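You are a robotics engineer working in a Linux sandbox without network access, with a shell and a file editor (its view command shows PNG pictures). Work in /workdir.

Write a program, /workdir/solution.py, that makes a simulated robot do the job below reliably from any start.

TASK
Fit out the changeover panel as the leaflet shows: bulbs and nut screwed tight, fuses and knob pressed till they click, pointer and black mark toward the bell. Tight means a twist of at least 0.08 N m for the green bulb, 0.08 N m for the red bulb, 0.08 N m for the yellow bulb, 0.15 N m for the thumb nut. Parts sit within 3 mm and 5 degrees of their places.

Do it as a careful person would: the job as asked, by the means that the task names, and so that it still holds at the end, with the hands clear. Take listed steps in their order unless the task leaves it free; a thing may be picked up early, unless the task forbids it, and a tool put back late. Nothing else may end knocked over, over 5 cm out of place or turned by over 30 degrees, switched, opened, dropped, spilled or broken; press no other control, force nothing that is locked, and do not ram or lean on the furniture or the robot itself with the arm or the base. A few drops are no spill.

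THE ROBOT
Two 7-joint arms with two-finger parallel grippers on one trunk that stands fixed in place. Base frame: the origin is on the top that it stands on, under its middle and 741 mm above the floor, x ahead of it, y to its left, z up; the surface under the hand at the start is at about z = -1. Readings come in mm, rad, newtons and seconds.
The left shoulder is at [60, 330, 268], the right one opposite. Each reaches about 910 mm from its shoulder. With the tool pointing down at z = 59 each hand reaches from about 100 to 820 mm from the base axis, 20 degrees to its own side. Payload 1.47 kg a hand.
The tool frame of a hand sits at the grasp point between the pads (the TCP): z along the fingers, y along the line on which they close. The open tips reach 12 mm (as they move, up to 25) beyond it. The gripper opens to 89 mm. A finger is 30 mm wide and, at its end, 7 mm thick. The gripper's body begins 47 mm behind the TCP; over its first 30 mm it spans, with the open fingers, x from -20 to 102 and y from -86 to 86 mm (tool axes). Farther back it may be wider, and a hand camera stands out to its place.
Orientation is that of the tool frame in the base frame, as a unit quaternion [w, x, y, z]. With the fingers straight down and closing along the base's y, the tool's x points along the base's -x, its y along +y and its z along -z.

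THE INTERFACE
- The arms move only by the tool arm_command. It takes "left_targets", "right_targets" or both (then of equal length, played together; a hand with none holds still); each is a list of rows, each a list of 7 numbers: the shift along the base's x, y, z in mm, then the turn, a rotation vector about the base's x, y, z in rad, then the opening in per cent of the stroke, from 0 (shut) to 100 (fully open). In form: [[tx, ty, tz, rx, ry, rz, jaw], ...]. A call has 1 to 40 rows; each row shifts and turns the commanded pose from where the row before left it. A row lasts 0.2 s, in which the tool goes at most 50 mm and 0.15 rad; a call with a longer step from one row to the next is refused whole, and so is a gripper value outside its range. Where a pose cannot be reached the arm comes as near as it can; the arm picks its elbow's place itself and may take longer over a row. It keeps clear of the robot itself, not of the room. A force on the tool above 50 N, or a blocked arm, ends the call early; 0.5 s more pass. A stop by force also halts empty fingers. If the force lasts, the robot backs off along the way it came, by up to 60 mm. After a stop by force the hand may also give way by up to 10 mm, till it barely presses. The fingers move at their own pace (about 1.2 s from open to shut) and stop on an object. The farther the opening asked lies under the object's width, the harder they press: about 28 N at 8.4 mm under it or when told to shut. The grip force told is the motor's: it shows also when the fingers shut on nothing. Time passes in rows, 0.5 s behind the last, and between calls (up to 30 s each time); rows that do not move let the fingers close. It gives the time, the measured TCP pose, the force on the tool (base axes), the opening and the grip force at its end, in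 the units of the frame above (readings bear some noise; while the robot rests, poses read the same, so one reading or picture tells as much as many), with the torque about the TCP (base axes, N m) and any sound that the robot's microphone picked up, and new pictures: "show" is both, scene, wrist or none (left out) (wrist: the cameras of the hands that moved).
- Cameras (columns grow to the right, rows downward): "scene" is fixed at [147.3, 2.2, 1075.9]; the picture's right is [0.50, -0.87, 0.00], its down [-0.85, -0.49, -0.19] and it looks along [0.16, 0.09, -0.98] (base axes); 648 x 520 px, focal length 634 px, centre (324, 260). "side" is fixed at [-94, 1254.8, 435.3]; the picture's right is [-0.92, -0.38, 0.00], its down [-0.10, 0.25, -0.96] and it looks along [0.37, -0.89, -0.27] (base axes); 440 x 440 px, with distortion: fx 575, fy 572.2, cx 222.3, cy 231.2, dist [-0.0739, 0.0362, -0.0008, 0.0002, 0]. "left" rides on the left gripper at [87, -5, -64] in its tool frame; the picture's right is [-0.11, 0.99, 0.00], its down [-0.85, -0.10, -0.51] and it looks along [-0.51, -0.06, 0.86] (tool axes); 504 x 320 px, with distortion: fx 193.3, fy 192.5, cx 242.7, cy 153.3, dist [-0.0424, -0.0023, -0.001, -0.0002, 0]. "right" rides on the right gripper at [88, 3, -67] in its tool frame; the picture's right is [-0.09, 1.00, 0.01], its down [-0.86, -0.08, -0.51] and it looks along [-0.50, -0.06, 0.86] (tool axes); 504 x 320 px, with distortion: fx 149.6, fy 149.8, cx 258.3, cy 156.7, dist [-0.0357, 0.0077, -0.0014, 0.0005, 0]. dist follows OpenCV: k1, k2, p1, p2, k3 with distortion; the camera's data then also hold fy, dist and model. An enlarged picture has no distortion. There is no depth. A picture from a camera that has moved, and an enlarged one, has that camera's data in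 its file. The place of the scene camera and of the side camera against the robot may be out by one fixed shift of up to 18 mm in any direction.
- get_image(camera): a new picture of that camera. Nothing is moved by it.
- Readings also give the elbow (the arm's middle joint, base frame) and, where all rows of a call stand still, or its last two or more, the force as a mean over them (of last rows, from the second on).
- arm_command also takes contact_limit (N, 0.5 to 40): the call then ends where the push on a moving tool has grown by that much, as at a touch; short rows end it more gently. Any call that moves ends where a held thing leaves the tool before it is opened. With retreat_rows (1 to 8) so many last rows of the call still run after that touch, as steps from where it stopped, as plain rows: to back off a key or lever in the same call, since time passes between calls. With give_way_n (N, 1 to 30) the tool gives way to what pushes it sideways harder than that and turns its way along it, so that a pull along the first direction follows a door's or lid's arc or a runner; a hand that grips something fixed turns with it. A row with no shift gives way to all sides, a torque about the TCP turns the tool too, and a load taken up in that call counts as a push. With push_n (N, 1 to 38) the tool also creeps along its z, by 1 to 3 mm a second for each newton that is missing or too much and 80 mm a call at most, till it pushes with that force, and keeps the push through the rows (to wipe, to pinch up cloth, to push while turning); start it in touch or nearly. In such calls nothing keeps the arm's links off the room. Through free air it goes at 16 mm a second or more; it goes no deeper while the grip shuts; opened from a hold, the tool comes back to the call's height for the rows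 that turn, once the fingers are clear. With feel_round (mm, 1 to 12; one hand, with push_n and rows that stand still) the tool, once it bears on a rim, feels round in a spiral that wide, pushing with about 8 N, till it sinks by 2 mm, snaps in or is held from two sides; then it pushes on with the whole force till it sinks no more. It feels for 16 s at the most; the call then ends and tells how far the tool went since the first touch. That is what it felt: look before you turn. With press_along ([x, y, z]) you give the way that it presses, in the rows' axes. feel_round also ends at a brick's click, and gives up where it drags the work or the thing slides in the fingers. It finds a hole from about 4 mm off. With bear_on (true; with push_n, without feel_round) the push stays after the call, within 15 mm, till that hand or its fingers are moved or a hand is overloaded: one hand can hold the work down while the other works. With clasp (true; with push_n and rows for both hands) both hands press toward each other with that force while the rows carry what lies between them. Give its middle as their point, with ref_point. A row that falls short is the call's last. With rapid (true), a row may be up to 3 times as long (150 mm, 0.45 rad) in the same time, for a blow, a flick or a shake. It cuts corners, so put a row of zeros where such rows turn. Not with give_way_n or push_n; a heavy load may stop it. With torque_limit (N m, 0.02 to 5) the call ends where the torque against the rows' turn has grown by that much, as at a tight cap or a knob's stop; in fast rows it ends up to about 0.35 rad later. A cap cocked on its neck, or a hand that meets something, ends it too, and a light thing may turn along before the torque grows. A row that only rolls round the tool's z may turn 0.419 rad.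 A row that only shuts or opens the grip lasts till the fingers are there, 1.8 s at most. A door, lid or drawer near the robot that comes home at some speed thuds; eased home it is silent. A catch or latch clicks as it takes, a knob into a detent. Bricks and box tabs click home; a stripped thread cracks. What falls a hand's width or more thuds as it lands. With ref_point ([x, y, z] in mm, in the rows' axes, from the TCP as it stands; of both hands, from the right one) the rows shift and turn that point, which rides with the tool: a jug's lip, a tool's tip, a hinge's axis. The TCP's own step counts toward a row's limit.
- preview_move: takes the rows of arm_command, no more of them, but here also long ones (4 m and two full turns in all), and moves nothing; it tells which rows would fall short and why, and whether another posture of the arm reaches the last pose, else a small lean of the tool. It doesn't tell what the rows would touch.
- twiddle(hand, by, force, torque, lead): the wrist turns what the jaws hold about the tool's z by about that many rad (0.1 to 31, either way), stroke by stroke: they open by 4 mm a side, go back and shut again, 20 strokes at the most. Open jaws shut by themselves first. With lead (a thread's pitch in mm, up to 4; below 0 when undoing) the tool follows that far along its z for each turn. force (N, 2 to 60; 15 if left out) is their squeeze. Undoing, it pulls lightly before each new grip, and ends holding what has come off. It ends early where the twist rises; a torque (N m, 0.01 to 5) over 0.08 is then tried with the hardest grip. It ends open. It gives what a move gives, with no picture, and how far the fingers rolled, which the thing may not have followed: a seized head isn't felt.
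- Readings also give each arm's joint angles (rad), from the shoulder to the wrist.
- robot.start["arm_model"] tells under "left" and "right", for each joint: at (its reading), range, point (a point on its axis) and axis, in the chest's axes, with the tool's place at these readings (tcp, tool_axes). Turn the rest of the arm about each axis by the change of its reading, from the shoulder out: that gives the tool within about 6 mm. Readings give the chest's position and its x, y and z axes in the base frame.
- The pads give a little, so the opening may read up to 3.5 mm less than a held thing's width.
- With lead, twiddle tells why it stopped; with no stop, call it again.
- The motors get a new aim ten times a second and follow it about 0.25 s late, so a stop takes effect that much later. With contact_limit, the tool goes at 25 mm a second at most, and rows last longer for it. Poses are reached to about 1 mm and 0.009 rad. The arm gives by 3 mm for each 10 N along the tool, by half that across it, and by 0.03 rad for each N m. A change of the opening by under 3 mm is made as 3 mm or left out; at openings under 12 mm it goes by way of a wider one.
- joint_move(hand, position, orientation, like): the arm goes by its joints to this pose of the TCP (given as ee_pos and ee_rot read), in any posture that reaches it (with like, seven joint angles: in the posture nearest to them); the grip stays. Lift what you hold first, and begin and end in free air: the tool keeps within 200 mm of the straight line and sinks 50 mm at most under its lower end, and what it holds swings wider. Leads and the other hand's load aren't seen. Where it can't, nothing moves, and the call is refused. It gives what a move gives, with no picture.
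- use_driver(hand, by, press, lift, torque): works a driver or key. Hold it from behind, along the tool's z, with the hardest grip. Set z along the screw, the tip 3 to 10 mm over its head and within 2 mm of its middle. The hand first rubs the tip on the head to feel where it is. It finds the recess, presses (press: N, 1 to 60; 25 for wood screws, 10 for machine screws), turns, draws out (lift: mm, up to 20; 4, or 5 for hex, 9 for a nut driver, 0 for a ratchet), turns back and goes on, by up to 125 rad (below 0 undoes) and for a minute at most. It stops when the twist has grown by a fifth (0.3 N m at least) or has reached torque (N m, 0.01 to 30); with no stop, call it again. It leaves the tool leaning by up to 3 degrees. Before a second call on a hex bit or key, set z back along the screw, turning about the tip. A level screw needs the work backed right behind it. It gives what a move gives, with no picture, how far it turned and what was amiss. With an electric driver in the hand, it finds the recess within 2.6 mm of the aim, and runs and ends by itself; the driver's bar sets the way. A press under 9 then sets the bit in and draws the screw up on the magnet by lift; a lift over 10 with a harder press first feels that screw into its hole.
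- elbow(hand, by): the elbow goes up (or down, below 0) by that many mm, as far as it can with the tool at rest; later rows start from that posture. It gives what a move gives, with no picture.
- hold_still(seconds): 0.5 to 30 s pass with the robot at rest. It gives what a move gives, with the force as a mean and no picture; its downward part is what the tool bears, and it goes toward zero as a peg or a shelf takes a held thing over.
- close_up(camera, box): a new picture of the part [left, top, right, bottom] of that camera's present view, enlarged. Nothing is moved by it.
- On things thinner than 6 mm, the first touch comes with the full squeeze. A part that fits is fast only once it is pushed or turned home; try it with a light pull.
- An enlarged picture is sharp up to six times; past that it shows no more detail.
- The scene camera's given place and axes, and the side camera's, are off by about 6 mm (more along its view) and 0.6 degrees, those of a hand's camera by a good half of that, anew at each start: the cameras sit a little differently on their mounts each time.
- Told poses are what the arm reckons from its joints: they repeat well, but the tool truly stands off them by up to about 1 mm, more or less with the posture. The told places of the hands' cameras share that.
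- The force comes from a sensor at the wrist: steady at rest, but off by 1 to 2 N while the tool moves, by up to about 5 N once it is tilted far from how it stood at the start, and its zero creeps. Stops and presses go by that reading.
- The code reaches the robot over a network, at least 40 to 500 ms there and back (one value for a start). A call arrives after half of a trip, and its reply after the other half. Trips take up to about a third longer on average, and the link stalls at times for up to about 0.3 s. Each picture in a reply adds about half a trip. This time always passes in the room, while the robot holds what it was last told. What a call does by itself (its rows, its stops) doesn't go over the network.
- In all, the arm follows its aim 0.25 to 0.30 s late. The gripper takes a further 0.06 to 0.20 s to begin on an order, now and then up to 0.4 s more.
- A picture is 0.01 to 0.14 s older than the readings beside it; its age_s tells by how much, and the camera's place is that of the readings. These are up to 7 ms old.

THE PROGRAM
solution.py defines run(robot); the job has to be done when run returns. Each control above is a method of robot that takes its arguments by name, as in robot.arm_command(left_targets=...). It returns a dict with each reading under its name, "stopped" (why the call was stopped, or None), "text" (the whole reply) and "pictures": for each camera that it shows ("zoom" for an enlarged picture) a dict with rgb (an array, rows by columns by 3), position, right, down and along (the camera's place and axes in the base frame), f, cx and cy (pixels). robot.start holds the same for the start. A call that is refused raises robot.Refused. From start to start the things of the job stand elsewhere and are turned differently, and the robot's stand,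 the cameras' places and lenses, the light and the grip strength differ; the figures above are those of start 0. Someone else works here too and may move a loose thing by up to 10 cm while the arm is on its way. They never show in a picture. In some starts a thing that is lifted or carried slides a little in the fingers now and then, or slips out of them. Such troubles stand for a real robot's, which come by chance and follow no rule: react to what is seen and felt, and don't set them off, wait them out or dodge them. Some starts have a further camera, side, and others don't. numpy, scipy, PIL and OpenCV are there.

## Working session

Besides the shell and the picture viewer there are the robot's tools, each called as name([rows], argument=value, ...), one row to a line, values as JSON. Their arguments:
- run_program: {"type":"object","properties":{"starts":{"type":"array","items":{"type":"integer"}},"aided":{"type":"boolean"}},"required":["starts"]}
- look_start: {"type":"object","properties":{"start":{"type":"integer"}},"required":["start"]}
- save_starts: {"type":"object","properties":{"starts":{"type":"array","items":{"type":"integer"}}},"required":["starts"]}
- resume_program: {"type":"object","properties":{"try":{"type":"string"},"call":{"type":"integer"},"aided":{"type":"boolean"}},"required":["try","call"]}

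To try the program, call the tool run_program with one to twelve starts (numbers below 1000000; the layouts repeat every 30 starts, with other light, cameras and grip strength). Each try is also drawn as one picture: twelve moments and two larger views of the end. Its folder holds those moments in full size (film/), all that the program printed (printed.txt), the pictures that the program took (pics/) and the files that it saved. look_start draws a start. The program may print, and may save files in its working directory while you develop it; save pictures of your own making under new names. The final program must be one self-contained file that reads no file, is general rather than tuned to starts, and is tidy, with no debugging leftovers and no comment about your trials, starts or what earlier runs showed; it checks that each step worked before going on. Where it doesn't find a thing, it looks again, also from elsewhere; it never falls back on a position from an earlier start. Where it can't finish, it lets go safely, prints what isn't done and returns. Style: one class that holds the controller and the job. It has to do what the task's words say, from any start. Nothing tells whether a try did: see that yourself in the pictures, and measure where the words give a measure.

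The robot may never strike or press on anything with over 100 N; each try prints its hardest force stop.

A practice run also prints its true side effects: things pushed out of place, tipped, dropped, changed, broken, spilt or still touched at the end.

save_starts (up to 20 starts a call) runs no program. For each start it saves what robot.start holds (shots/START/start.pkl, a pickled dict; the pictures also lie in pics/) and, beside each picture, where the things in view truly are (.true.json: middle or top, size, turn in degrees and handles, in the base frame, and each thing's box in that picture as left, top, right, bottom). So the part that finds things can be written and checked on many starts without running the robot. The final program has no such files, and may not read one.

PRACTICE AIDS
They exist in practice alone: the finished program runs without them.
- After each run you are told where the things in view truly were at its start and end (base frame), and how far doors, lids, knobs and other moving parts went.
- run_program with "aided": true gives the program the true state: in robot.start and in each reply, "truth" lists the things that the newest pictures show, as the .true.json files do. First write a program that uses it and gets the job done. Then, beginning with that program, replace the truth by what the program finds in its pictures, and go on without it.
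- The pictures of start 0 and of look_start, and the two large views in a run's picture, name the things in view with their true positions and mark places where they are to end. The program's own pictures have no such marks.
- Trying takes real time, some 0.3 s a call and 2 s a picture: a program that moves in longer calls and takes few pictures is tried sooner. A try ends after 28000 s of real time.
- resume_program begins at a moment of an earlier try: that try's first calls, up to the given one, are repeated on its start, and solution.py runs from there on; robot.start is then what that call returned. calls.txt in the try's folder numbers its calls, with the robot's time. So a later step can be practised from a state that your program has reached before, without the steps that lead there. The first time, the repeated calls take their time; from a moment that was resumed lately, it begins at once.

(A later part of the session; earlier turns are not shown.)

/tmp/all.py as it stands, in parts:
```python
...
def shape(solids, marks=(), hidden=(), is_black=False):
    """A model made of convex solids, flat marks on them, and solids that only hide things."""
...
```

```bash
cd /workdir && for d in runs/022_*; do echo == $d; grep -B1 "SETBACK" $d/log.txt | grep -v '^--' | cut -c1-170; tail -1 $d/log.txt | cut -c1-80; done
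```

```text
== runs/022_start0
[395 c229] refit knob 0.38 [ 0.01  0.02 -0.06 -0.09  0.12  0.18] 0.42 2.47
[395 c229] SETBACK knob it does not lie as it was thought to
[1123 c484] END real 1469.20 cpu 111.37 /workdir/runs/022_start0
== runs/022_start1
[369 c239] refit knob 0.67 [ 0.32 -0.5  -0.15  0.08 -0.01  0.02] 0.78 2.47
[369 c239] SETBACK knob it does not lie as it was thought to
[816 c426] refit bulb 0.75 [-3.53  2.27 -0.54 -0.08  0.05 -0.3 ] 0.88 2.63
[816 c426] SETBACK green bulb it does not lie as it was thought to
[1231 c581] END real 1607.79 cpu 145.04 /workdir/runs/022_start1
== runs/022_start13
[366 c191] refit knob 0.69 [ 0.03 -0.83 -0.17 -0.   -0.04 -0.48] 0.80 2.47
[366 c191] SETBACK knob it does not lie as it was thought to
[418 c216] refit knob 0.72 [-0.03 -0.33 -0.22 -0.05 -0.06  0.89] 0.83 0.72
[418 c216] SETBACK knob it does not lie as it was thought to
[1091 c438] refit bulb 0.18 [ 0.87  3.37  0.01  0.    0.02 -3.02] 0.19 1.43
[1091 c438] SETBACK yellow bulb it does not lie as it was thought to
[1273 c501] END real 1547.33 cpu 115.63 /workdir/runs/022_start13
== runs/022_start16
[225 c128] refit fuse 0.35 [-0.85 -2.95  0.06 -0.1  -0.09  0.39] 0.67 24.78
[225 c128] SETBACK fuse it does not lie as it was thought to
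[490 c270] refit knob 0.73 [-0.96 -0.7  -0.22  0.03 -0.01  0.9 ] 0.83 2.48
[490 c270] SETBACK knob it does not lie as it was thought to
[1284 c551] END real 1666.79 cpu 162.01 /workdir/runs/022_start16
== runs/022_start2
[144 c61]    > joint_move left {} [297.9, 205.7, 146.3] F [0.3, 0.2, 0.2] T [-0.03, 0.01, 0.02] w 30.70 0.10 ['stopped (left hand): the held thing left the tool; the comm
[146 c61] SETBACK fuse stopped (left hand): the held thing left the tool; the commanded pose is now the measured one
[522 c245] refit cover 0.48 [ 0.    0.01 -0.04 -0.04  0.02 -0.  ] 0.48 0.01
[522 c245] SETBACK cover it does not lie as it was thought to
[881 c385] refit knob 0.67 [-0.05 -0.35 -0.22  0.02 -0.07  0.34] 0.83 1.17
[881 c385] SETBACK knob it does not lie as it was thought to
[999 c427] refit knob 0.67 [ 0.03 -0.21 -0.23  0.   -0.03  0.15] 0.87 1.28
[999 c427] SETBACK knob it does not lie as it was thought to
[1487 c584] SAVED 584
[1487 c584] SETBACK green bulb no hand can take it where it lies
[1503 c596] SAVED 596
[1503 c596] SETBACK green bulb no hand can take it where it lies
[1503 c605] SAVED 605
[1503 c605] SETBACK green bulb no hand can take it where it lies
[1503 c614] SAVED 614
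[1503 c614] SETBACK green bulb no hand can take it where it lies
[1503 c623] SAVED 623
[1503 c623] SETBACK green bulb no hand can take it where it lies
[1503 c632] SAVED 632
[1503 c632] SETBACK green bulb no hand can take it where it lies
[1503 c641] END real 1910.27 cpu 384.67 /workdir/runs/022_start2
== runs/022_start3
[314 c163] refit knob 0.48 [-0.28  0.57 -0.24 -0.31  0.12  0.32] 0.56 1.63
[314 c163] SETBACK knob it does not lie as it was thought to
[387 c196] refit knob 0.73 [ 0.34 -0.28 -0.25 -0.19 -0.03  0.55] 0.84 1.18
[387 c196] SETBACK knob it does not lie as it was thought to
[536 c270] refit gong 0.16 [-1.65  2.24  0.03 -0.01  0.05  0.45] 0.29 19.35
[536 c270] SETBACK gong it does not lie as it was thought to
[1122 c448] refit bulb 0.46 [-0.01 -0.03 -0.2  -0.04  0.01 -0.01] 0.47 0.66
[1122 c448] SETBACK yellow bulb it does not lie as it was thought to
[1314 c515] END real 1637.82 cpu 136.16 /workdir/runs/022_start3
== runs/022_start5
[404 c239] refit gong 0.19 [-1.33  1.57 -0.02 -0.02  0.03  0.01] 0.41 14.38
[404 c239] SETBACK gong it does not lie as it was thought to
[756 c360] refit bulb 0.29 [-1.18  0.26 -0.02 -0.03 -0.    0.06] 0.28 1.93
[756 c360] SETBACK green bulb it does not lie as it was thought to
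[1276 c558] END real 1573.89 cpu 160.58 /workdir/runs/022_start5
== runs/022_start6
[403 c217] found knob None 0.58 [ 168.82 -295.53    5.23]
[403 c217] SETBACK knob no hand can take it where it lies
[429 c228] SAVED 228
[429 c228] SETBACK knob no hand can take it where it lies
[429 c237] SAVED 237
[429 c237] SETBACK knob no hand can take it where it lies
[429 c246] SAVED 246
[429 c246] SETBACK knob no hand can take it where it lies
[429 c255] SAVED 255
[429 c255] SETBACK knob no hand can take it where it lies
[429 c264] SAVED 264
[429 c264] SETBACK knob no hand can take it where it lies
[429 c273] END real 770.66 cpu 157.40 /workdir/runs/022_start6
== runs/022_start8
[289 c165] refit knob 0.72 [ 0.31 -1.73 -0.34 -0.09 -0.01  0.55] 0.85 2.19
[289 c165] SETBACK knob it does not lie as it was thought to
[339 c193] refit knob 0.43 [-0.04  0.06 -0.11 -0.11  0.16 -0.09] 0.44 0.38
[339 c193] SETBACK knob it does not lie as it was thought to
[1090 c462] refit bulb 0.21 [-0.62 -1.43 -0.02  0.03  0.04 -1.8 ] 0.23 3.47
[1090 c462] SETBACK yellow bulb it does not lie as it was thought to
[1280 c534] END real 1588.90 cpu 157.43 /workdir/runs/022_start8
== runs/022_start9
[341 c185] refit knob 0.59 [-1.38 -0.5  -0.07  0.21  0.1   0.82] 0.78 2.42
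[341 c185] SETBACK knob it does not lie as it was thought to
[415 c220] refit knob 0.62 [-0.37  0.18 -0.12  0.18  0.01  0.42] 0.78 1.58
[415 c220] SETBACK knob it does not lie as it was thought to
[488 c255] refit knob 0.65 [-0.6   0.2  -0.14  0.17  0.04  0.6 ] 0.78 1.34
[488 c255] SETBACK knob it does not lie as it was thought to
[558 c290] refit knob 0.62 [-0.85  0.57 -0.14  0.15  0.05  0.53] 0.77 2.24
[558 c290] SETBACK knob it does not lie as it was thought to
[629 c325] refit knob 0.64 [-0.28 -0.02 -0.16  0.05  0.06  0.4 ] 0.76 0.92
[629 c325] SETBACK knob it does not lie as it was thought to
[1331 c582] refit bulb 0.79 [ 4.36  2.53 -0.93  0.03 -0.01 -0.4 ] 0.90 1.13
[1331 c582] SETBACK red bulb it does not lie as it was thought to
[1406 c617] refit bulb 0.62 [-0.54 -1.26  0.37 -0.73  0.4  -0.56] 0.76 3.12
[1406 c617] SETBACK red bulb it does not lie as it was thought to
[1711 c720] END real 2025.40 cpu 282.95 /workdir/runs/022_start9
```

```bash
cd /workdir && cat dev/lib.py dev/plan.py dev/mont.py; nproc; df -h /workdir | tail -1
```

```text
import glob,pickle,json,time,sys
from PIL import Image
_src=''.join(open(_f).read() for _f in sorted(glob.glob('/workdir/src/*.py'))); open('/tmp/all.py','w').write(_src); exec(compile(_src,'/tmp/all.py','exec'))
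np.set_printoptions(precision=2,suppress=True,linewidth=200)
def shot(s): return pickle.load(open(f'/workdir/shots/{s}/start.pkl','rb'))
def truth(s):
    T={}
    for f in glob.glob(f'/workdir/shots/{s}/pics/*.true.json'):
        for t in json.load(open(f))['things']: T[(t['name'],tuple(t['centre']))]=t
    return list(T.values())
def dots(im,px,col=(255,0,255),k=1,r=12):
    for p in px: cv2.circle(im,tuple(int(round(16*(k*a+(k-1)/2))) for a in p),r,col,-1,cv2.LINE_AA,4)
    return im
def montage(ims,cols,out):
    ims=list(ims)
    while len(ims)%cols: ims.append(np.zeros_like(ims[0]))
    Image.fromarray(np.vstack([np.hstack(ims[i:i+cols]) for i in range(0,len(ims),cols)])).save(out)
def LOG(*a): print(*a)
KN={'porcelain fuse':'fuse','switch cover':'cover','bell gong':'gong','pointer knob':'knob','thumb nut':'nut','green bulb':'bulb','red bulb':'bulb','yellow bulb':'bulb','bulb block':'bulb block','grooved block':'grooved block'}
def world(s):
    "an offline Fitter that knows the truth of start s"
    f=Fitter(SimpleNamespace(start=shot(s))); T=truth(s)
    tp=[t for t in T if 'panel' in t['name']][0]; f.table=tz=tp['foot_top_z'][0]
    f.fixtures['panel']=shift(*tp['centre'][:2],tz)@turn(Z,tp['yaw'])
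    for t in T:
        at=shift(*t['centre'][:2],tz); k=KN.get(t['name'])
        if 'leaf' in t['name']: f.fixtures['leaflet']=at@turn(Z,t['yaw'])@shift(0,-20,0)
        if 'glass' in t['name']: f.fixtures['tea glass']=at
        if k:
            p=at@lying(k,turn(Y,-t['tilt']),[t['yaw']+180])[0] if k in('fuse','bulb') else at@turn(Z,t['yaw'])
            f.parts.append(SimpleNamespace(kind=k,colour=t['name'].split()[0] if k=='bulb' else None,pose=p,seat=None))
    return f
def wview(fn):
    rgb,pose,f,c,sc,th=pickle.load(open(fn,'rb')); v=make_view(dict(rgb=rgb,f=f,cx=c[0]+.5,cy=c[1]+.5),pose); v.screens=sc; v.own_screens=min(5,len(sc)); return v,th
def drawn(v,*things,k=1.5):
    im=cv2.resize(v.rgb.astype(np.uint8),None,fx=k,fy=k,interpolation=cv2.INTER_CUBIC)
    for kind,pose in things: dots(im,outline(SHAPES[kind] if isinstance(kind,str) else kind,inverse(v.pose)@pose,v,5).pixels,k=k,r=10)
    return im
def DRAW(*a): pass
def saved(run,n):
    s=int(run.split('start')[1]); f=Fitter(SimpleNamespace(start=shot(s%20 if s%30>19 else s%30))); vars(f).update(pickle.load(open(f'/workdir/runs/{run}/st{n}.pkl','rb')))
    f.state=dict(f.state); f.state['right_joint angles']=f.state['left_joint angles']=PARKED
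    for p in f.parts:
        if p.seat: p.seat=[s for s in SEATS if np.allclose(s.poses[0],p.seat.poses[0])][0]
    return f
exec(open('dev/lib.py').read())
for s in map(int,sys.argv[1:]):
    f=world(s); t0=time.time(); out=[]
    for pl in SEATS:
        for k in range(4):
            try: part,p=f.plan(pl)
            except RuntimeError: part=f.loose(pl)[0]; out.append(f"{pl.kind[0]}:NONE{part.pose[:2,3].round()}"); break
            T=part.pose@p.hold.pose
            if not p.is_last or p.cost>3.4: out.append(f"{pl.kind[0]}:{p.hand[0]} {p.cost:.1f} w{p.hold.width:.0f}/{p.hold.opening:.0f} a{degrees_between(T[:3,2],-Z):.0f}{'u' if T[2,0]>0.01 else 'd'}"+('' if p.is_last else f' {part.pose[:2,3].round()}>{p.goal[:2,3].round()}'.replace('.','')))
            part.pose=p.goal
            if p.is_last: break
        part.seat=pl; part.pose=f.fixtures['panel']@pl.poses[0]
    print(s,f'{time.time()-t0:.0f}s',' | '.join(out),flush=True)
import sys,glob,cv2,numpy as np
from PIL import Image
run=glob.glob(f'/workdir/runs/{sys.argv[1]}*')[0]; cols=int(sys.argv[2]); ims=[]
W=1512//cols
for n in sys.argv[3:]:
    for fn in sorted(glob.glob(f'{run}/v{int(n):04d}_*') if n.isdigit() else glob.glob(f'{run}/{n}')):
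        im=np.array(Image.open(fn).convert('RGB')); k=min(W/im.shape[1],(W*320//504)/im.shape[0]); im=cv2.resize(im,None,fx=k,fy=k,interpolation=cv2.INTER_AREA)
        c=np.zeros((W*320//504+1,W+1,3),np.uint8); c[:im.shape[0],:im.shape[1]]=im
        cv2.putText(c,fn.split('/')[-1],(4,16),0,0.5,(255,255,0),1); ims.append(c)
while len(ims)%cols: ims.append(np.zeros_like(ims[0]))
Image.fromarray(np.vstack([np.hstack(ims[i:i+cols]) for i in range(0,len(ims),cols)])).save('/tmp/a.png')
2
/dev/vda        252G  4.8G   77G   6% /
```

```bash
cd /workdir && cat > dev/mont2.py <<'E'
import sys,glob,cv2,numpy as np
from PIL import Image
cols=int(sys.argv[1]); ims=[]; W=1512//cols
for a in sys.argv[2:]:
    r,s,n=a.split(':')
    for fn in sorted(glob.glob(f'/workdir/runs/{int(r):03d}_start{s}/'+(f'v{int(n):04d}_*' if n.isdigit() else n))):
        im=np.array(Image.open(fn).convert('RGB')); k=min(W/im.shape[1],(W*320//504)/im.shape[0]); im=cv2.resize(im,None,fx=k,fy=k,interpolation=cv2.INTER_AREA)
        c=np.zeros((W*320//504+1,W+1,3),np.uint8); c[:im.shape[0],:im.shape[1]]=im
        cv2.putText(c,s+' '+fn.split('/')[-1],(4,16),0,0.5,(255,255,0),1); ims.append(c)
while len(ims)%cols: ims.append(np.zeros_like(ims[0]))
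Image.fromarray(np.vstack([np.hstack(ims[i:i+cols]) for i in range(0,len(ims),cols)])).save('/tmp/a.png')
E
python3 dev/mont2.py 3 22:0:229 22:13:438 22:3:270 22:3:448 22:5:239 22:5:360 22:8:193 22:8:462 22:2:245 22:9:185 22:3:163 22:9:617
```

```text
(no output)
```

View /tmp/a.png

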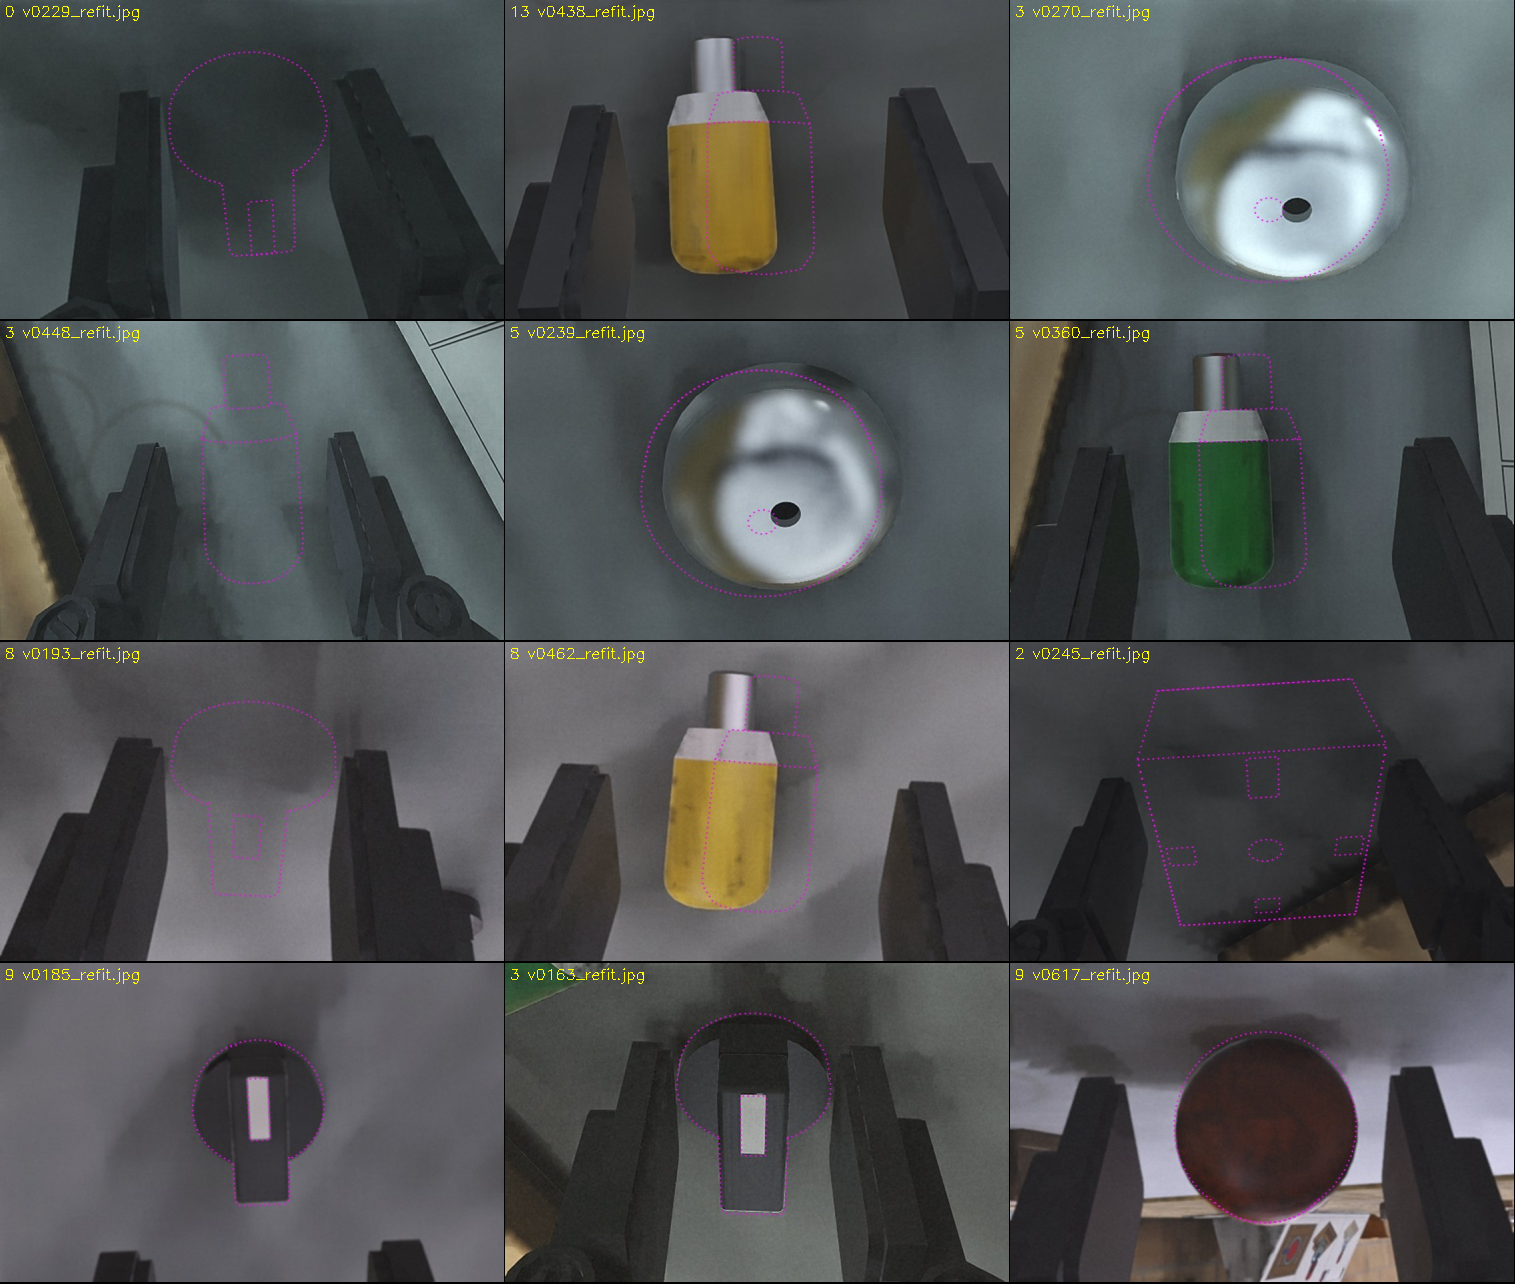

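```bash
cd /workdir && for s in 13 5 8; do echo == $s; grep -E "PLAN .*bulb|found bulb|refit bulb" runs/022_start$s/log.txt | cut -c1-170; done; for s in 3 5; do grep -E "gong" runs/022_start$s/log.txt | cut -c1-150; done; cat dev/measure2.py
```

```text
== 13
[83 c47] found bulb block None 1.58 [318.25  45.65   8.3 ]
[83 c47] found bulb yellow 1.51 [164.9  201.41  10.35]
[83 c47] found bulb red 1.51 [ 134.53 -202.94   10.35]
[83 c47] found bulb green 1.47 [345.23 229.42  10.35]
[373 c202] found bulb block None 1.58 [318.25  45.65   8.3 ]
[373 c202] found bulb yellow 1.51 [164.9  201.41  10.35]
[373 c202] found bulb red 1.51 [ 134.53 -202.94   10.35]
[373 c202] found bulb green 1.47 [345.23 229.42  10.35]
[425 c227] found bulb block None 1.58 [318.25  45.65   8.3 ]
[425 c227] found bulb yellow 1.51 [164.9  201.41  10.35]
[425 c227] found bulb red 1.51 [ 134.53 -202.94   10.35]
[425 c227] found bulb green 1.47 [345.23 229.42  10.35]
[777 c332] PLAN green bulb left True 1.54 28 46 29.99 [331.57 202.31  10.34] 89.99 [460.29 -42.18  29.73] 0.00
[789 c338] refit bulb 0.89 [ 0.03 -0.27 -0.09 -0.13  0.06 -0.33] 0.91 2.03
[794 c341] refit bulb 0.90 [-0.12 -0.3  -0.13 -0.22  0.1   0.06] 0.90 0.42
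[906 c371] PLAN red bulb right True 1.76 28 46 35.03 [ 113.85 -225.15   10.37] 90.03 [ 470.17 -108.43   29.73] 0.00
[914 c375] refit bulb 0.88 [-1.02  0.35  0.02 -0.13  0.13 -0.62] 0.89 1.01
[919 c378] refit bulb 0.87 [-0.33 -0.43 -0.27 -0.12  0.1   0.02] 0.69 3.93
[1032 c409] PLAN yellow bulb right False 3.15 61 79 14.99 [157.27 172.03  10.37] 90.05 [219.65 240.    10.33] 90.00
[1054 c418] refit bulb 0.93 [-0.35  0.13  0.06  0.06 -0.03 -0.44] 0.93 0.81
[1059 c421] refit bulb 0.87 [ 0.07 -0.1  -0.5   0.02  0.01  0.09] 0.88 0.07
[1083 c433] PLAN yellow bulb right True 1.42 28 46 45.00 [219.65 240.    10.33] 90.00 [ 480.07 -174.53   29.73] 0.00
[1091 c438] refit bulb 0.18 [ 0.87  3.37  0.01  0.    0.02 -3.02] 0.19 1.43
[1097 c450] found bulb block None 1.58 [318.25  45.65   8.3 ]
[1097 c450] found bulb yellow 1.62 [250.52 230.63  10.35]
[1097 c450] PLAN yellow bulb right True 1.42 28 46 45.03 [220.17 230.34  10.36] 90.03 [ 480.07 -174.53   29.73] 0.00
[1124 c460] found bulb yellow 0.79 [251.02 230.99  10.46]
[1124 c460] PLAN yellow bulb right True 1.42 28 46 44.93 [220.67 231.04  10.42] 89.93 [ 480.07 -174.53   29.73] 0.00
[1148 c468] refit bulb 0.88 [-0.45 -0.17  0.17 -0.   -0.    0.09] 0.88 1.16
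[1153 c471] refit bulb 0.84 [ 0.12 -0.1   0.2   0.08 -0.02  0.02] 0.85 4.78
== 5
[65 c45] found bulb block None 1.57 [331.71 322.09   2.69]
[65 c45] found bulb red 1.47 [485.44 250.77   4.76]
[65 c45] found bulb green 1.41 [352.35 278.71   4.79]
[411 c251] found bulb block None 1.57 [331.71 322.09   2.69]
[411 c251] found bulb red 1.47 [485.44 250.77   4.76]
[411 c251] found bulb green 1.41 [352.35 278.71   4.79]
[694 c328] PLAN green bulb right False 3.19 61 79 15.00 [322.32 283.1    4.82] 90.06 [490.   170.35   4.76] 90.00
[716 c337] refit bulb 0.90 [ 0.49 -0.06 -0.22  0.01  0.04  0.08] 0.91 8.24
[720 c340] refit bulb 0.84 [ 0.03  0.02  0.16  0.01  0.06 -0.11] 0.84 0.17
[737 c351] PLAN green bulb left True 1.35 28 46 40.00 [490.   170.35   4.76] 90.00 [395.22 166.43  24.16] 0.00
[756 c360] refit bulb 0.29 [-1.18  0.26 -0.02 -0.03 -0.    0.06] 0.28 1.93
[763 c372] found bulb block None 1.57 [331.71 322.09   2.69]
[763 c372] found bulb red 1.47 [485.44 250.77   4.76]
[763 c372] found bulb green 1.50 [480.12 140.65   4.78]
[763 c372] PLAN green bulb left True 1.37 28 46 40.01 [480.14 171.     4.79] 90.01 [395.22 166.43  24.16] 0.00
[790 c383] found bulb green 0.81 [480.48 140.21   3.97]
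[790 c383] PLAN green bulb left True 1.47 28 46 25.98 [480.5  170.56   4.49] 90.98 [395.22 166.43  24.16] 0.00
[803 c387] refit bulb 0.87 [-0.41  0.77 -0.27 -0.01 -0.01  0.17] 0.88 1.48
[807 c390] refit bulb 0.85 [ 0.01 -0.34  0.15 -0.45 -0.   -0.13] 0.86 0.61
[909 c420] PLAN red bulb right True 1.71 28 46 25.10 [515.18 256.84   4.81] 90.10 [380.07 102.1   24.16] 0.00
[918 c425] refit bulb 0.87 [ 1.73 -0.12 -0.08  0.03 -0.17 -0.28] 0.88 1.40
[922 c428] refit bulb 0.89 [-0.29 -0.03  0.23 -0.01 -0.    0.22] 0.89 1.20
[1123 c503] found bulb yellow 1.60 [221.62 365.78   4.74]
[1123 c503] PLAN yellow bulb left False 3.58 61 79 30.00 [245.04 385.08   4.71] 89.95 [239.65 560.     4.76] 90.00
[1135 c507] refit bulb 0.75 [ 0.1  -0.18 -0.53  0.06 -0.07  0.1 ] 0.76 0.64
[1139 c510] refit bulb 0.59 [-0.01  0.13 -0.06  0.11 -0.15 -0.21] 0.59 3.34
[1155 c521] PLAN yellow bulb left True 1.39 28 46 40.00 [239.65 560.     4.76] 90.00 [364.45  36.33  24.16] 0.00
[1162 c526] refit bulb 0.91 [-0.08  0.92 -0.26 -0.01 -0.07  0.01] 0.93 2.23
[1166 c529] refit bulb 0.86 [-0.09 -0.1  -0.36  0.03 -0.01  0.01] 0.85 13.27
== 8
[74 c46] found bulb block None 1.63 [305.94  49.34   7.32]
[74 c46] found bulb yellow 1.51 [294.3   88.6    9.17]
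[74 c46] found bulb green 1.48 [134.62 212.71   9.19]
[74 c46] found bulb red 1.45 [460.46   1.75   9.15]
[294 c176] found bulb block None 1.63 [305.94  49.34   7.32]
[294 c176] found bulb yellow 1.51 [294.3   88.6    9.17]
[294 c176] found bulb green 1.48 [134.62 212.71   9.19]
[294 c176] found bulb red 1.45 [460.46   1.75   9.15]
[347 c206] found bulb block None 1.63 [305.94  49.34   7.32]
[347 c206] found bulb yellow 1.51 [294.3   88.6    9.17]
[347 c206] found bulb green 1.48 [134.62 212.71   9.19]
[347 c206] found bulb red 1.45 [460.46   1.75   9.15]
[776 c353] PLAN green bulb right True 1.80 28 46 45.08 [116.35 236.95   9.23] 90.08 [370.67 -49.01  28.54] 0.00
[784 c357] refit bulb 0.72 [ 0.57 -0.51 -0.28  0.13  0.1   0.65] 0.79 23.43
[788 c360] refit bulb 0.77 [-0.15  0.01 -0.3   0.2   0.15  0.01] 0.78 2.30
[894 c386] PLAN red bulb right False 2.65 28 46 0.20 [430.28  -1.46   9.26] 90.20 [496.28 144.82   9.14] 90.00
[907 c390] refit bulb 0.79 [-0.24 -0.8  -0.1  -0.04  0.33  0.6 ] 0.81 1.19
[912 c393] refit bulb 0.76 [ 0.31 -0.1  -0.75  0.01  0.16  0.08] 0.78 2.68
[932 c404] PLAN red bulb right True 1.30 28 46 40.00 [496.28 144.82   9.14] 90.00 [ 377.49 -115.12   28.54] 0.00
[937 c408] refit bulb 0.75 [ 2.09  3.2  -0.26 -0.09 -0.17  0.2 ] 0.78 7.60
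[942 c411] refit bulb 0.71 [ 0.17  0.33 -0.54 -0.13 -0.29  0.2 ] 0.71 4.38
[1047 c438] PLAN yellow bulb right False 3.23 61 79 0.11 [324.54  86.05   9.23] 90.11 [496.28 164.82   9.14] 90.00
[1061 c443] refit bulb 0.93 [ 0.27  0.63 -0.08  0.01  0.02  0.13] 0.93 0.98
[1065 c446] refit bulb 0.91 [-0.09 -0.18 -0.31  0.04  0.03 -0.  ] 0.91 0.78
[1082 c457] PLAN yellow bulb right True 1.29 28 46 40.00 [496.28 164.82   9.14] 90.00 [ 384.61 -182.27   28.54] 0.00
[1090 c462] refit bulb 0.21 [-0.62 -1.43 -0.02  0.03  0.04 -1.8 ] 0.23 3.47
[1101 c475] found bulb block None 1.63 [305.94  49.34   7.32]
[1101 c475] found bulb yellow 1.54 [475.24 189.69   9.16]
[1101 c475] PLAN yellow bulb right True 1.29 28 46 40.07 [501.48 174.44   9.2 ] 90.07 [ 384.61 -182.27   28.54] 0.00
[1127 c486] found bulb yellow 0.79 [475.54 189.04   9.32]
[1127 c486] PLAN yellow bulb right True 1.28 28 46 39.74 [501.79 173.81   9.18] 89.74 [ 384.61 -182.27   28.54] 0.00
[1152 c495] refit bulb 0.85 [-0.09 -0.63 -0.01 -0.03 -0.07 -0.08] 0.85 1.37
[1156 c498] refit bulb 0.74 [-0.13 -0.   -0.02 -0.07 -0.1  -0.18] 0.77 3.24
[82 c46] found gong None 1.15 [ 382.75 -266.73    9.55]
[326 c177] found gong None 1.16 [ 384.01 -267.85    9.56]
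[395 c208] found gong None 1.13 [ 383.99 -267.84    9.56]
[514 c261] PLAN gong left True 0.41 56 74 0.04 [ 383.99 -267.84   -0.44] 0.04 [350.94  22.68  34.57] 0.00
[536 c270] refit gong 0.16 [-1.65  2.24  0.03 -0.01  0.05  0.45] 0.29 19.35
[536 c270] SETBACK gong it does not lie as it was thought to
[544 c283] found gong None 1.12 [ 384.01 -267.88    9.56]
[544 c283] PLAN gong left True 0.41 56 74 0.05 [ 384.01 -267.87   -0.44] 0.05 [350.94  22.68  34.57] 0.00
[571 c293] found gong None 0.82 [ 376.67 -266.75    8.55]
[571 c293] PLAN gong left True 0.49 56 74 1.73 [ 376.93 -266.9    -1.45] 1.73 [350.94  22.68  34.57] 0.00
[599 c301] refit gong 0.82 [-0.79  0.33  0.14  0.08  0.18 -0.19] 0.84 1.09
[604 c304] refit gong 0.77 [ 0.11 -0.05  0.68  0.06  0.16 -0.56] 0.77 1.51
[609 c308] hold gong 0.85 [-0.46  0.02 -0.19  0.07 -1.96  0.  ] 56.00
[616 c312] hold gong 0.86 [ 0.15 -0.02  0.4   0.03 -0.1   0.  ] 55.70
[622 c315] sunk gong [ 0.08 -0.7  -0.01  0.04 -0.15 -0.02]
[627 c319] inspect gong 0.85 [-1.01  0.75 -0.74 -0.18  0.05  0.  ]
[65 c45] found gong None 1.23 [ 301.64 -200.9     0.66]
[396 c235] PLAN gong left True 0.39 56 74 0.04 [ 301.64 -200.89   -9.34] 0.04 [334.99 -58.1   25.66] 0.00
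[404 c239] refit gong 0.19 [-1.33  1.57 -0.02 -0.02  0.03  0.01] 0.41 14.38
[404 c239] SETBACK gong it does not lie as it was thought to
[411 c251] found gong None 1.22 [ 301.23 -203.13    0.67]
[411 c251] PLAN gong left True 0.39 56 74 0.02 [ 301.23 -203.13   -9.33] 0.02 [334.99 -58.1   25.66] 0.00
[437 c262] found gong None 0.68 [ 295.57 -198.72    0.22]
[437 c262] PLAN gong left True 0.48 56 74 1.61 [ 295.79 -198.89   -9.77] 1.61 [334.99 -58.1   25.66] 0.00
[462 c270] refit gong 0.78 [-0.75 -0.69 -0.15  0.08  0.19 -0.3 ] 0.81 1.39
[466 c273] refit gong 0.78 [-0.05  0.   -0.14  0.39  0.55 -0.78] 0.82 1.18
[470 c277] hold gong 0.84 [-0.02 -0.02 -0.33  0.05 -1.13  0.01] 56.00
[474 c281] hold gong 0.84 [ 0.08 -0.03 -0.05  0.07 -0.08  0.01] 56.00
[479 c284] sunk gong [-0.27  0.16  7.16  0.15  0.01  0.04]
[480 c286] hold gong 0.85 [ 0.02  0.   -0.06  0.04  0.1   0.01] 56.00
[484 c289] sunk gong [ 0.54 -0.15 -0.48  0.07 -0.1   0.07]
[489 c293] inspect gong 0.85 [ 0.13  0.1  -0.81 -0.16 -0.01 -0.  ]
exec(open('dev/measure.py').read().split("if __name__")[0])
cal=pickle.load(open('dev/cal0.pkl','rb')); C={'left':nudged(np.eye(4),cal[6:12]),'right':nudged(np.eye(4),cal[12:18])}
ims=[]
def go(fn,P,T0,names,sp,show):
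    views=[LV(n) for n in names]; mk=lazy(fn); keys=list(P); n=len(views)
    def sg(x):
        m=mk({k:P[k]+x[6+3*n+i] for i,k in enumerate(keys)}); T=nudged(T0,x[:6])
        return [(m,inverse(shift(*x[6+3*i:9+3*i])@v.pose@C[v.hand])@T,v) for i,v in enumerate(views)]
    x,ms=adjust(sg,list(sp)+[.15]*3*n+[.7]*len(keys),[3,2,2,1.5,1,1,.7,.7,.5],3)
    print(fn.__name__,x[:3],np.degrees(x[3:6]),x[6:6+3*n],np.array(ms)); print({k:round(float(P[k]+x[6+3*n+i]),2) for i,k in enumerate(keys)})
    S=sg(x); ims.extend(draw(*S[i])[40:600,200:800] for i in show)
def fuse(p): return [box(p.bw,p.bl,0,p.bz,rounding=p.br),box(22,52,p.bz,p.fz,rounding=p.fr),box(p.hw,p.hl,p.fz,36,rounding=p.hr)],[],[]
def bulb(p): return [lathe((p.r0-1,0),(p.r0,1),(p.r0,p.z1)),lathe((p.r1,p.z1),(p.r,p.z2)),lathe((p.r,p.z2),(p.r,p.z3),(p.r4,56),(p.r5,59.5),(p.r6,p.z6))],[],[]
def cover(p): return [box(54,66,0,30)],[box(54,66,30,30),lathe((p.hr,30)),box(p.a,p.a,30.2,30.2,p.mx,0),box(p.a,p.a,30.2,30.2,-p.mx,0),box(p.a,p.a,30.2,30.2,0,-p.my),box(p.bw,p.bl,30.2,30.2,0,p.by)],[]
def gong(p): return [lathe((p.r,0),(p.r1,5),(p.r2,10),(p.r3,14),(18,p.z4),(10,p.z5),(p.hr,p.z))],[lathe((p.hr,p.z))],[]
def nut(p): return [lathe((p.r,0),(p.r,p.z))],[lathe((p.r,p.z)),lathe((p.hr,p.z))],[]
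def knob(p): return [lathe((p.r,0),(p.r,p.z1)),box(p.w1,p.l1,p.z1,p.z2),box(p.w,p.l,p.z2,p.z,rounding=p.rr)],[box(p.mw,p.ml,p.z+.2,p.z+.2,0,p.my)],[]
def holes(p): return [box(45,200,0,24)],[box(45,200,24,24)]+[lathe((p.r,24),y=k*p.d) for k in(-1,0,1)],[]
def groove(p): return [box(44,210,0,19)],[box(p.w,210,19,19,k*(22-p.w/2)) for k in(-1,1)],[]
N=lambda n,k=4,r='003':[f'{r}_start0/{n}{i}' for i in range(k)]
go(fuse,dict(bw=10,bl=43,bz=12,br=.8,fz=20,fr=2,hw=18,hl=38,hr=2),shift(287,487,10)@turn(Z,-21+180)@turn(Y,-90)@shift(0,0,-18),N('fuse'),[1,1,1,.02,.02,.02],[1,2])
go(bulb,dict(r0=7,z1=15,r1=11,z2=23,r=14,z3=53,r4=13,r5=10,r6=5,z6=61),shift(470,228,13)@turn(Z,-108)@turn(Y,90)@shift(0,0,-30.5),N('bulb'),[1,1,1,.02,.02,.02],[0])
go(cover,dict(hr=4,a=6.5,mx=22,my=26,bw=6,bl=11,by=26),shift(336,-282,-1)@turn(Z,-85),N('cover'),[1,1,1,0,0,.02],[1])
go(gong,dict(r=28,r1=27.5,r2=26,r3=23,z4=17,z5=19,z=20,hr=3.3),shift(373,-163,-1),N('gong'),[1,1,1,0,0,0],[1])
go(nut,dict(r=11.2,z=14,hr=3),shift(434,-318,-1),N('nut'),[1,1,1,0,0,0],[])
go(knob,dict(r=15,z1=4,w1=12,l1=32,z2=12,w=11,l=32,z=21,rr=1.5,mw=4,ml=13,my=8),shift(160,-250,-1)@turn(Z,38),N('knob',3,'004'),[1,1,1,0,0,.02],[1])
go(holes,dict(r=7.5,d=65),shift(275,310,-1)@turn(Z,-82),N('blocks',2,'004'),[1,1,1,0,0,.02],[])
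go(groove,dict(w=16),shift(242,382,-1)@turn(Z,-82),N('blocks',2,'004'),[1,1,1,0,0,.02],[])
Image.fromarray(np.vstack([np.hstack(ims[:3]),np.hstack(ims[3:])])).save('pics/a.png')
```

```bash
cd /workdir && grep -h -E "(refit|hold|inspect) knob" runs/022_start9/log.txt | cut -c1-120 | tail -12; python3 dev/mont2.py 2 22:9:185 22:2:385 22:13:216 22:8:165
```

```text
[341 c185] refit knob 0.59 [-1.38 -0.5  -0.07  0.21  0.1   0.82] 0.78 2.42
[415 c220] refit knob 0.62 [-0.37  0.18 -0.12  0.18  0.01  0.42] 0.78 1.58
[488 c255] refit knob 0.65 [-0.6   0.2  -0.14  0.17  0.04  0.6 ] 0.78 1.34
[558 c290] refit knob 0.62 [-0.85  0.57 -0.14  0.15  0.05  0.53] 0.77 2.24
[629 c325] refit knob 0.64 [-0.28 -0.02 -0.16  0.05  0.06  0.4 ] 0.76 0.92
[689 c354] refit knob 0.79 [-0.49 -0.01 -0.08  0.13  0.    0.67] 0.83 1.40
[694 c357] refit knob 0.80 [ 0.1   0.09 -0.21  0.23 -0.    0.06] 0.82 0.83
[699 c361] hold knob 0.91 [ 0.28 -0.3  -0.23 -0.03 -0.16  0.  ] 12.00
[706 c365] hold knob 0.93 [ 0.21 -0.01 -0.26  0.01  0.08  0.  ] 12.00
[720 c375] inspect knob 0.80 [ 0.37  0.12 -0.86 -2.22 -0.    0.06]
```

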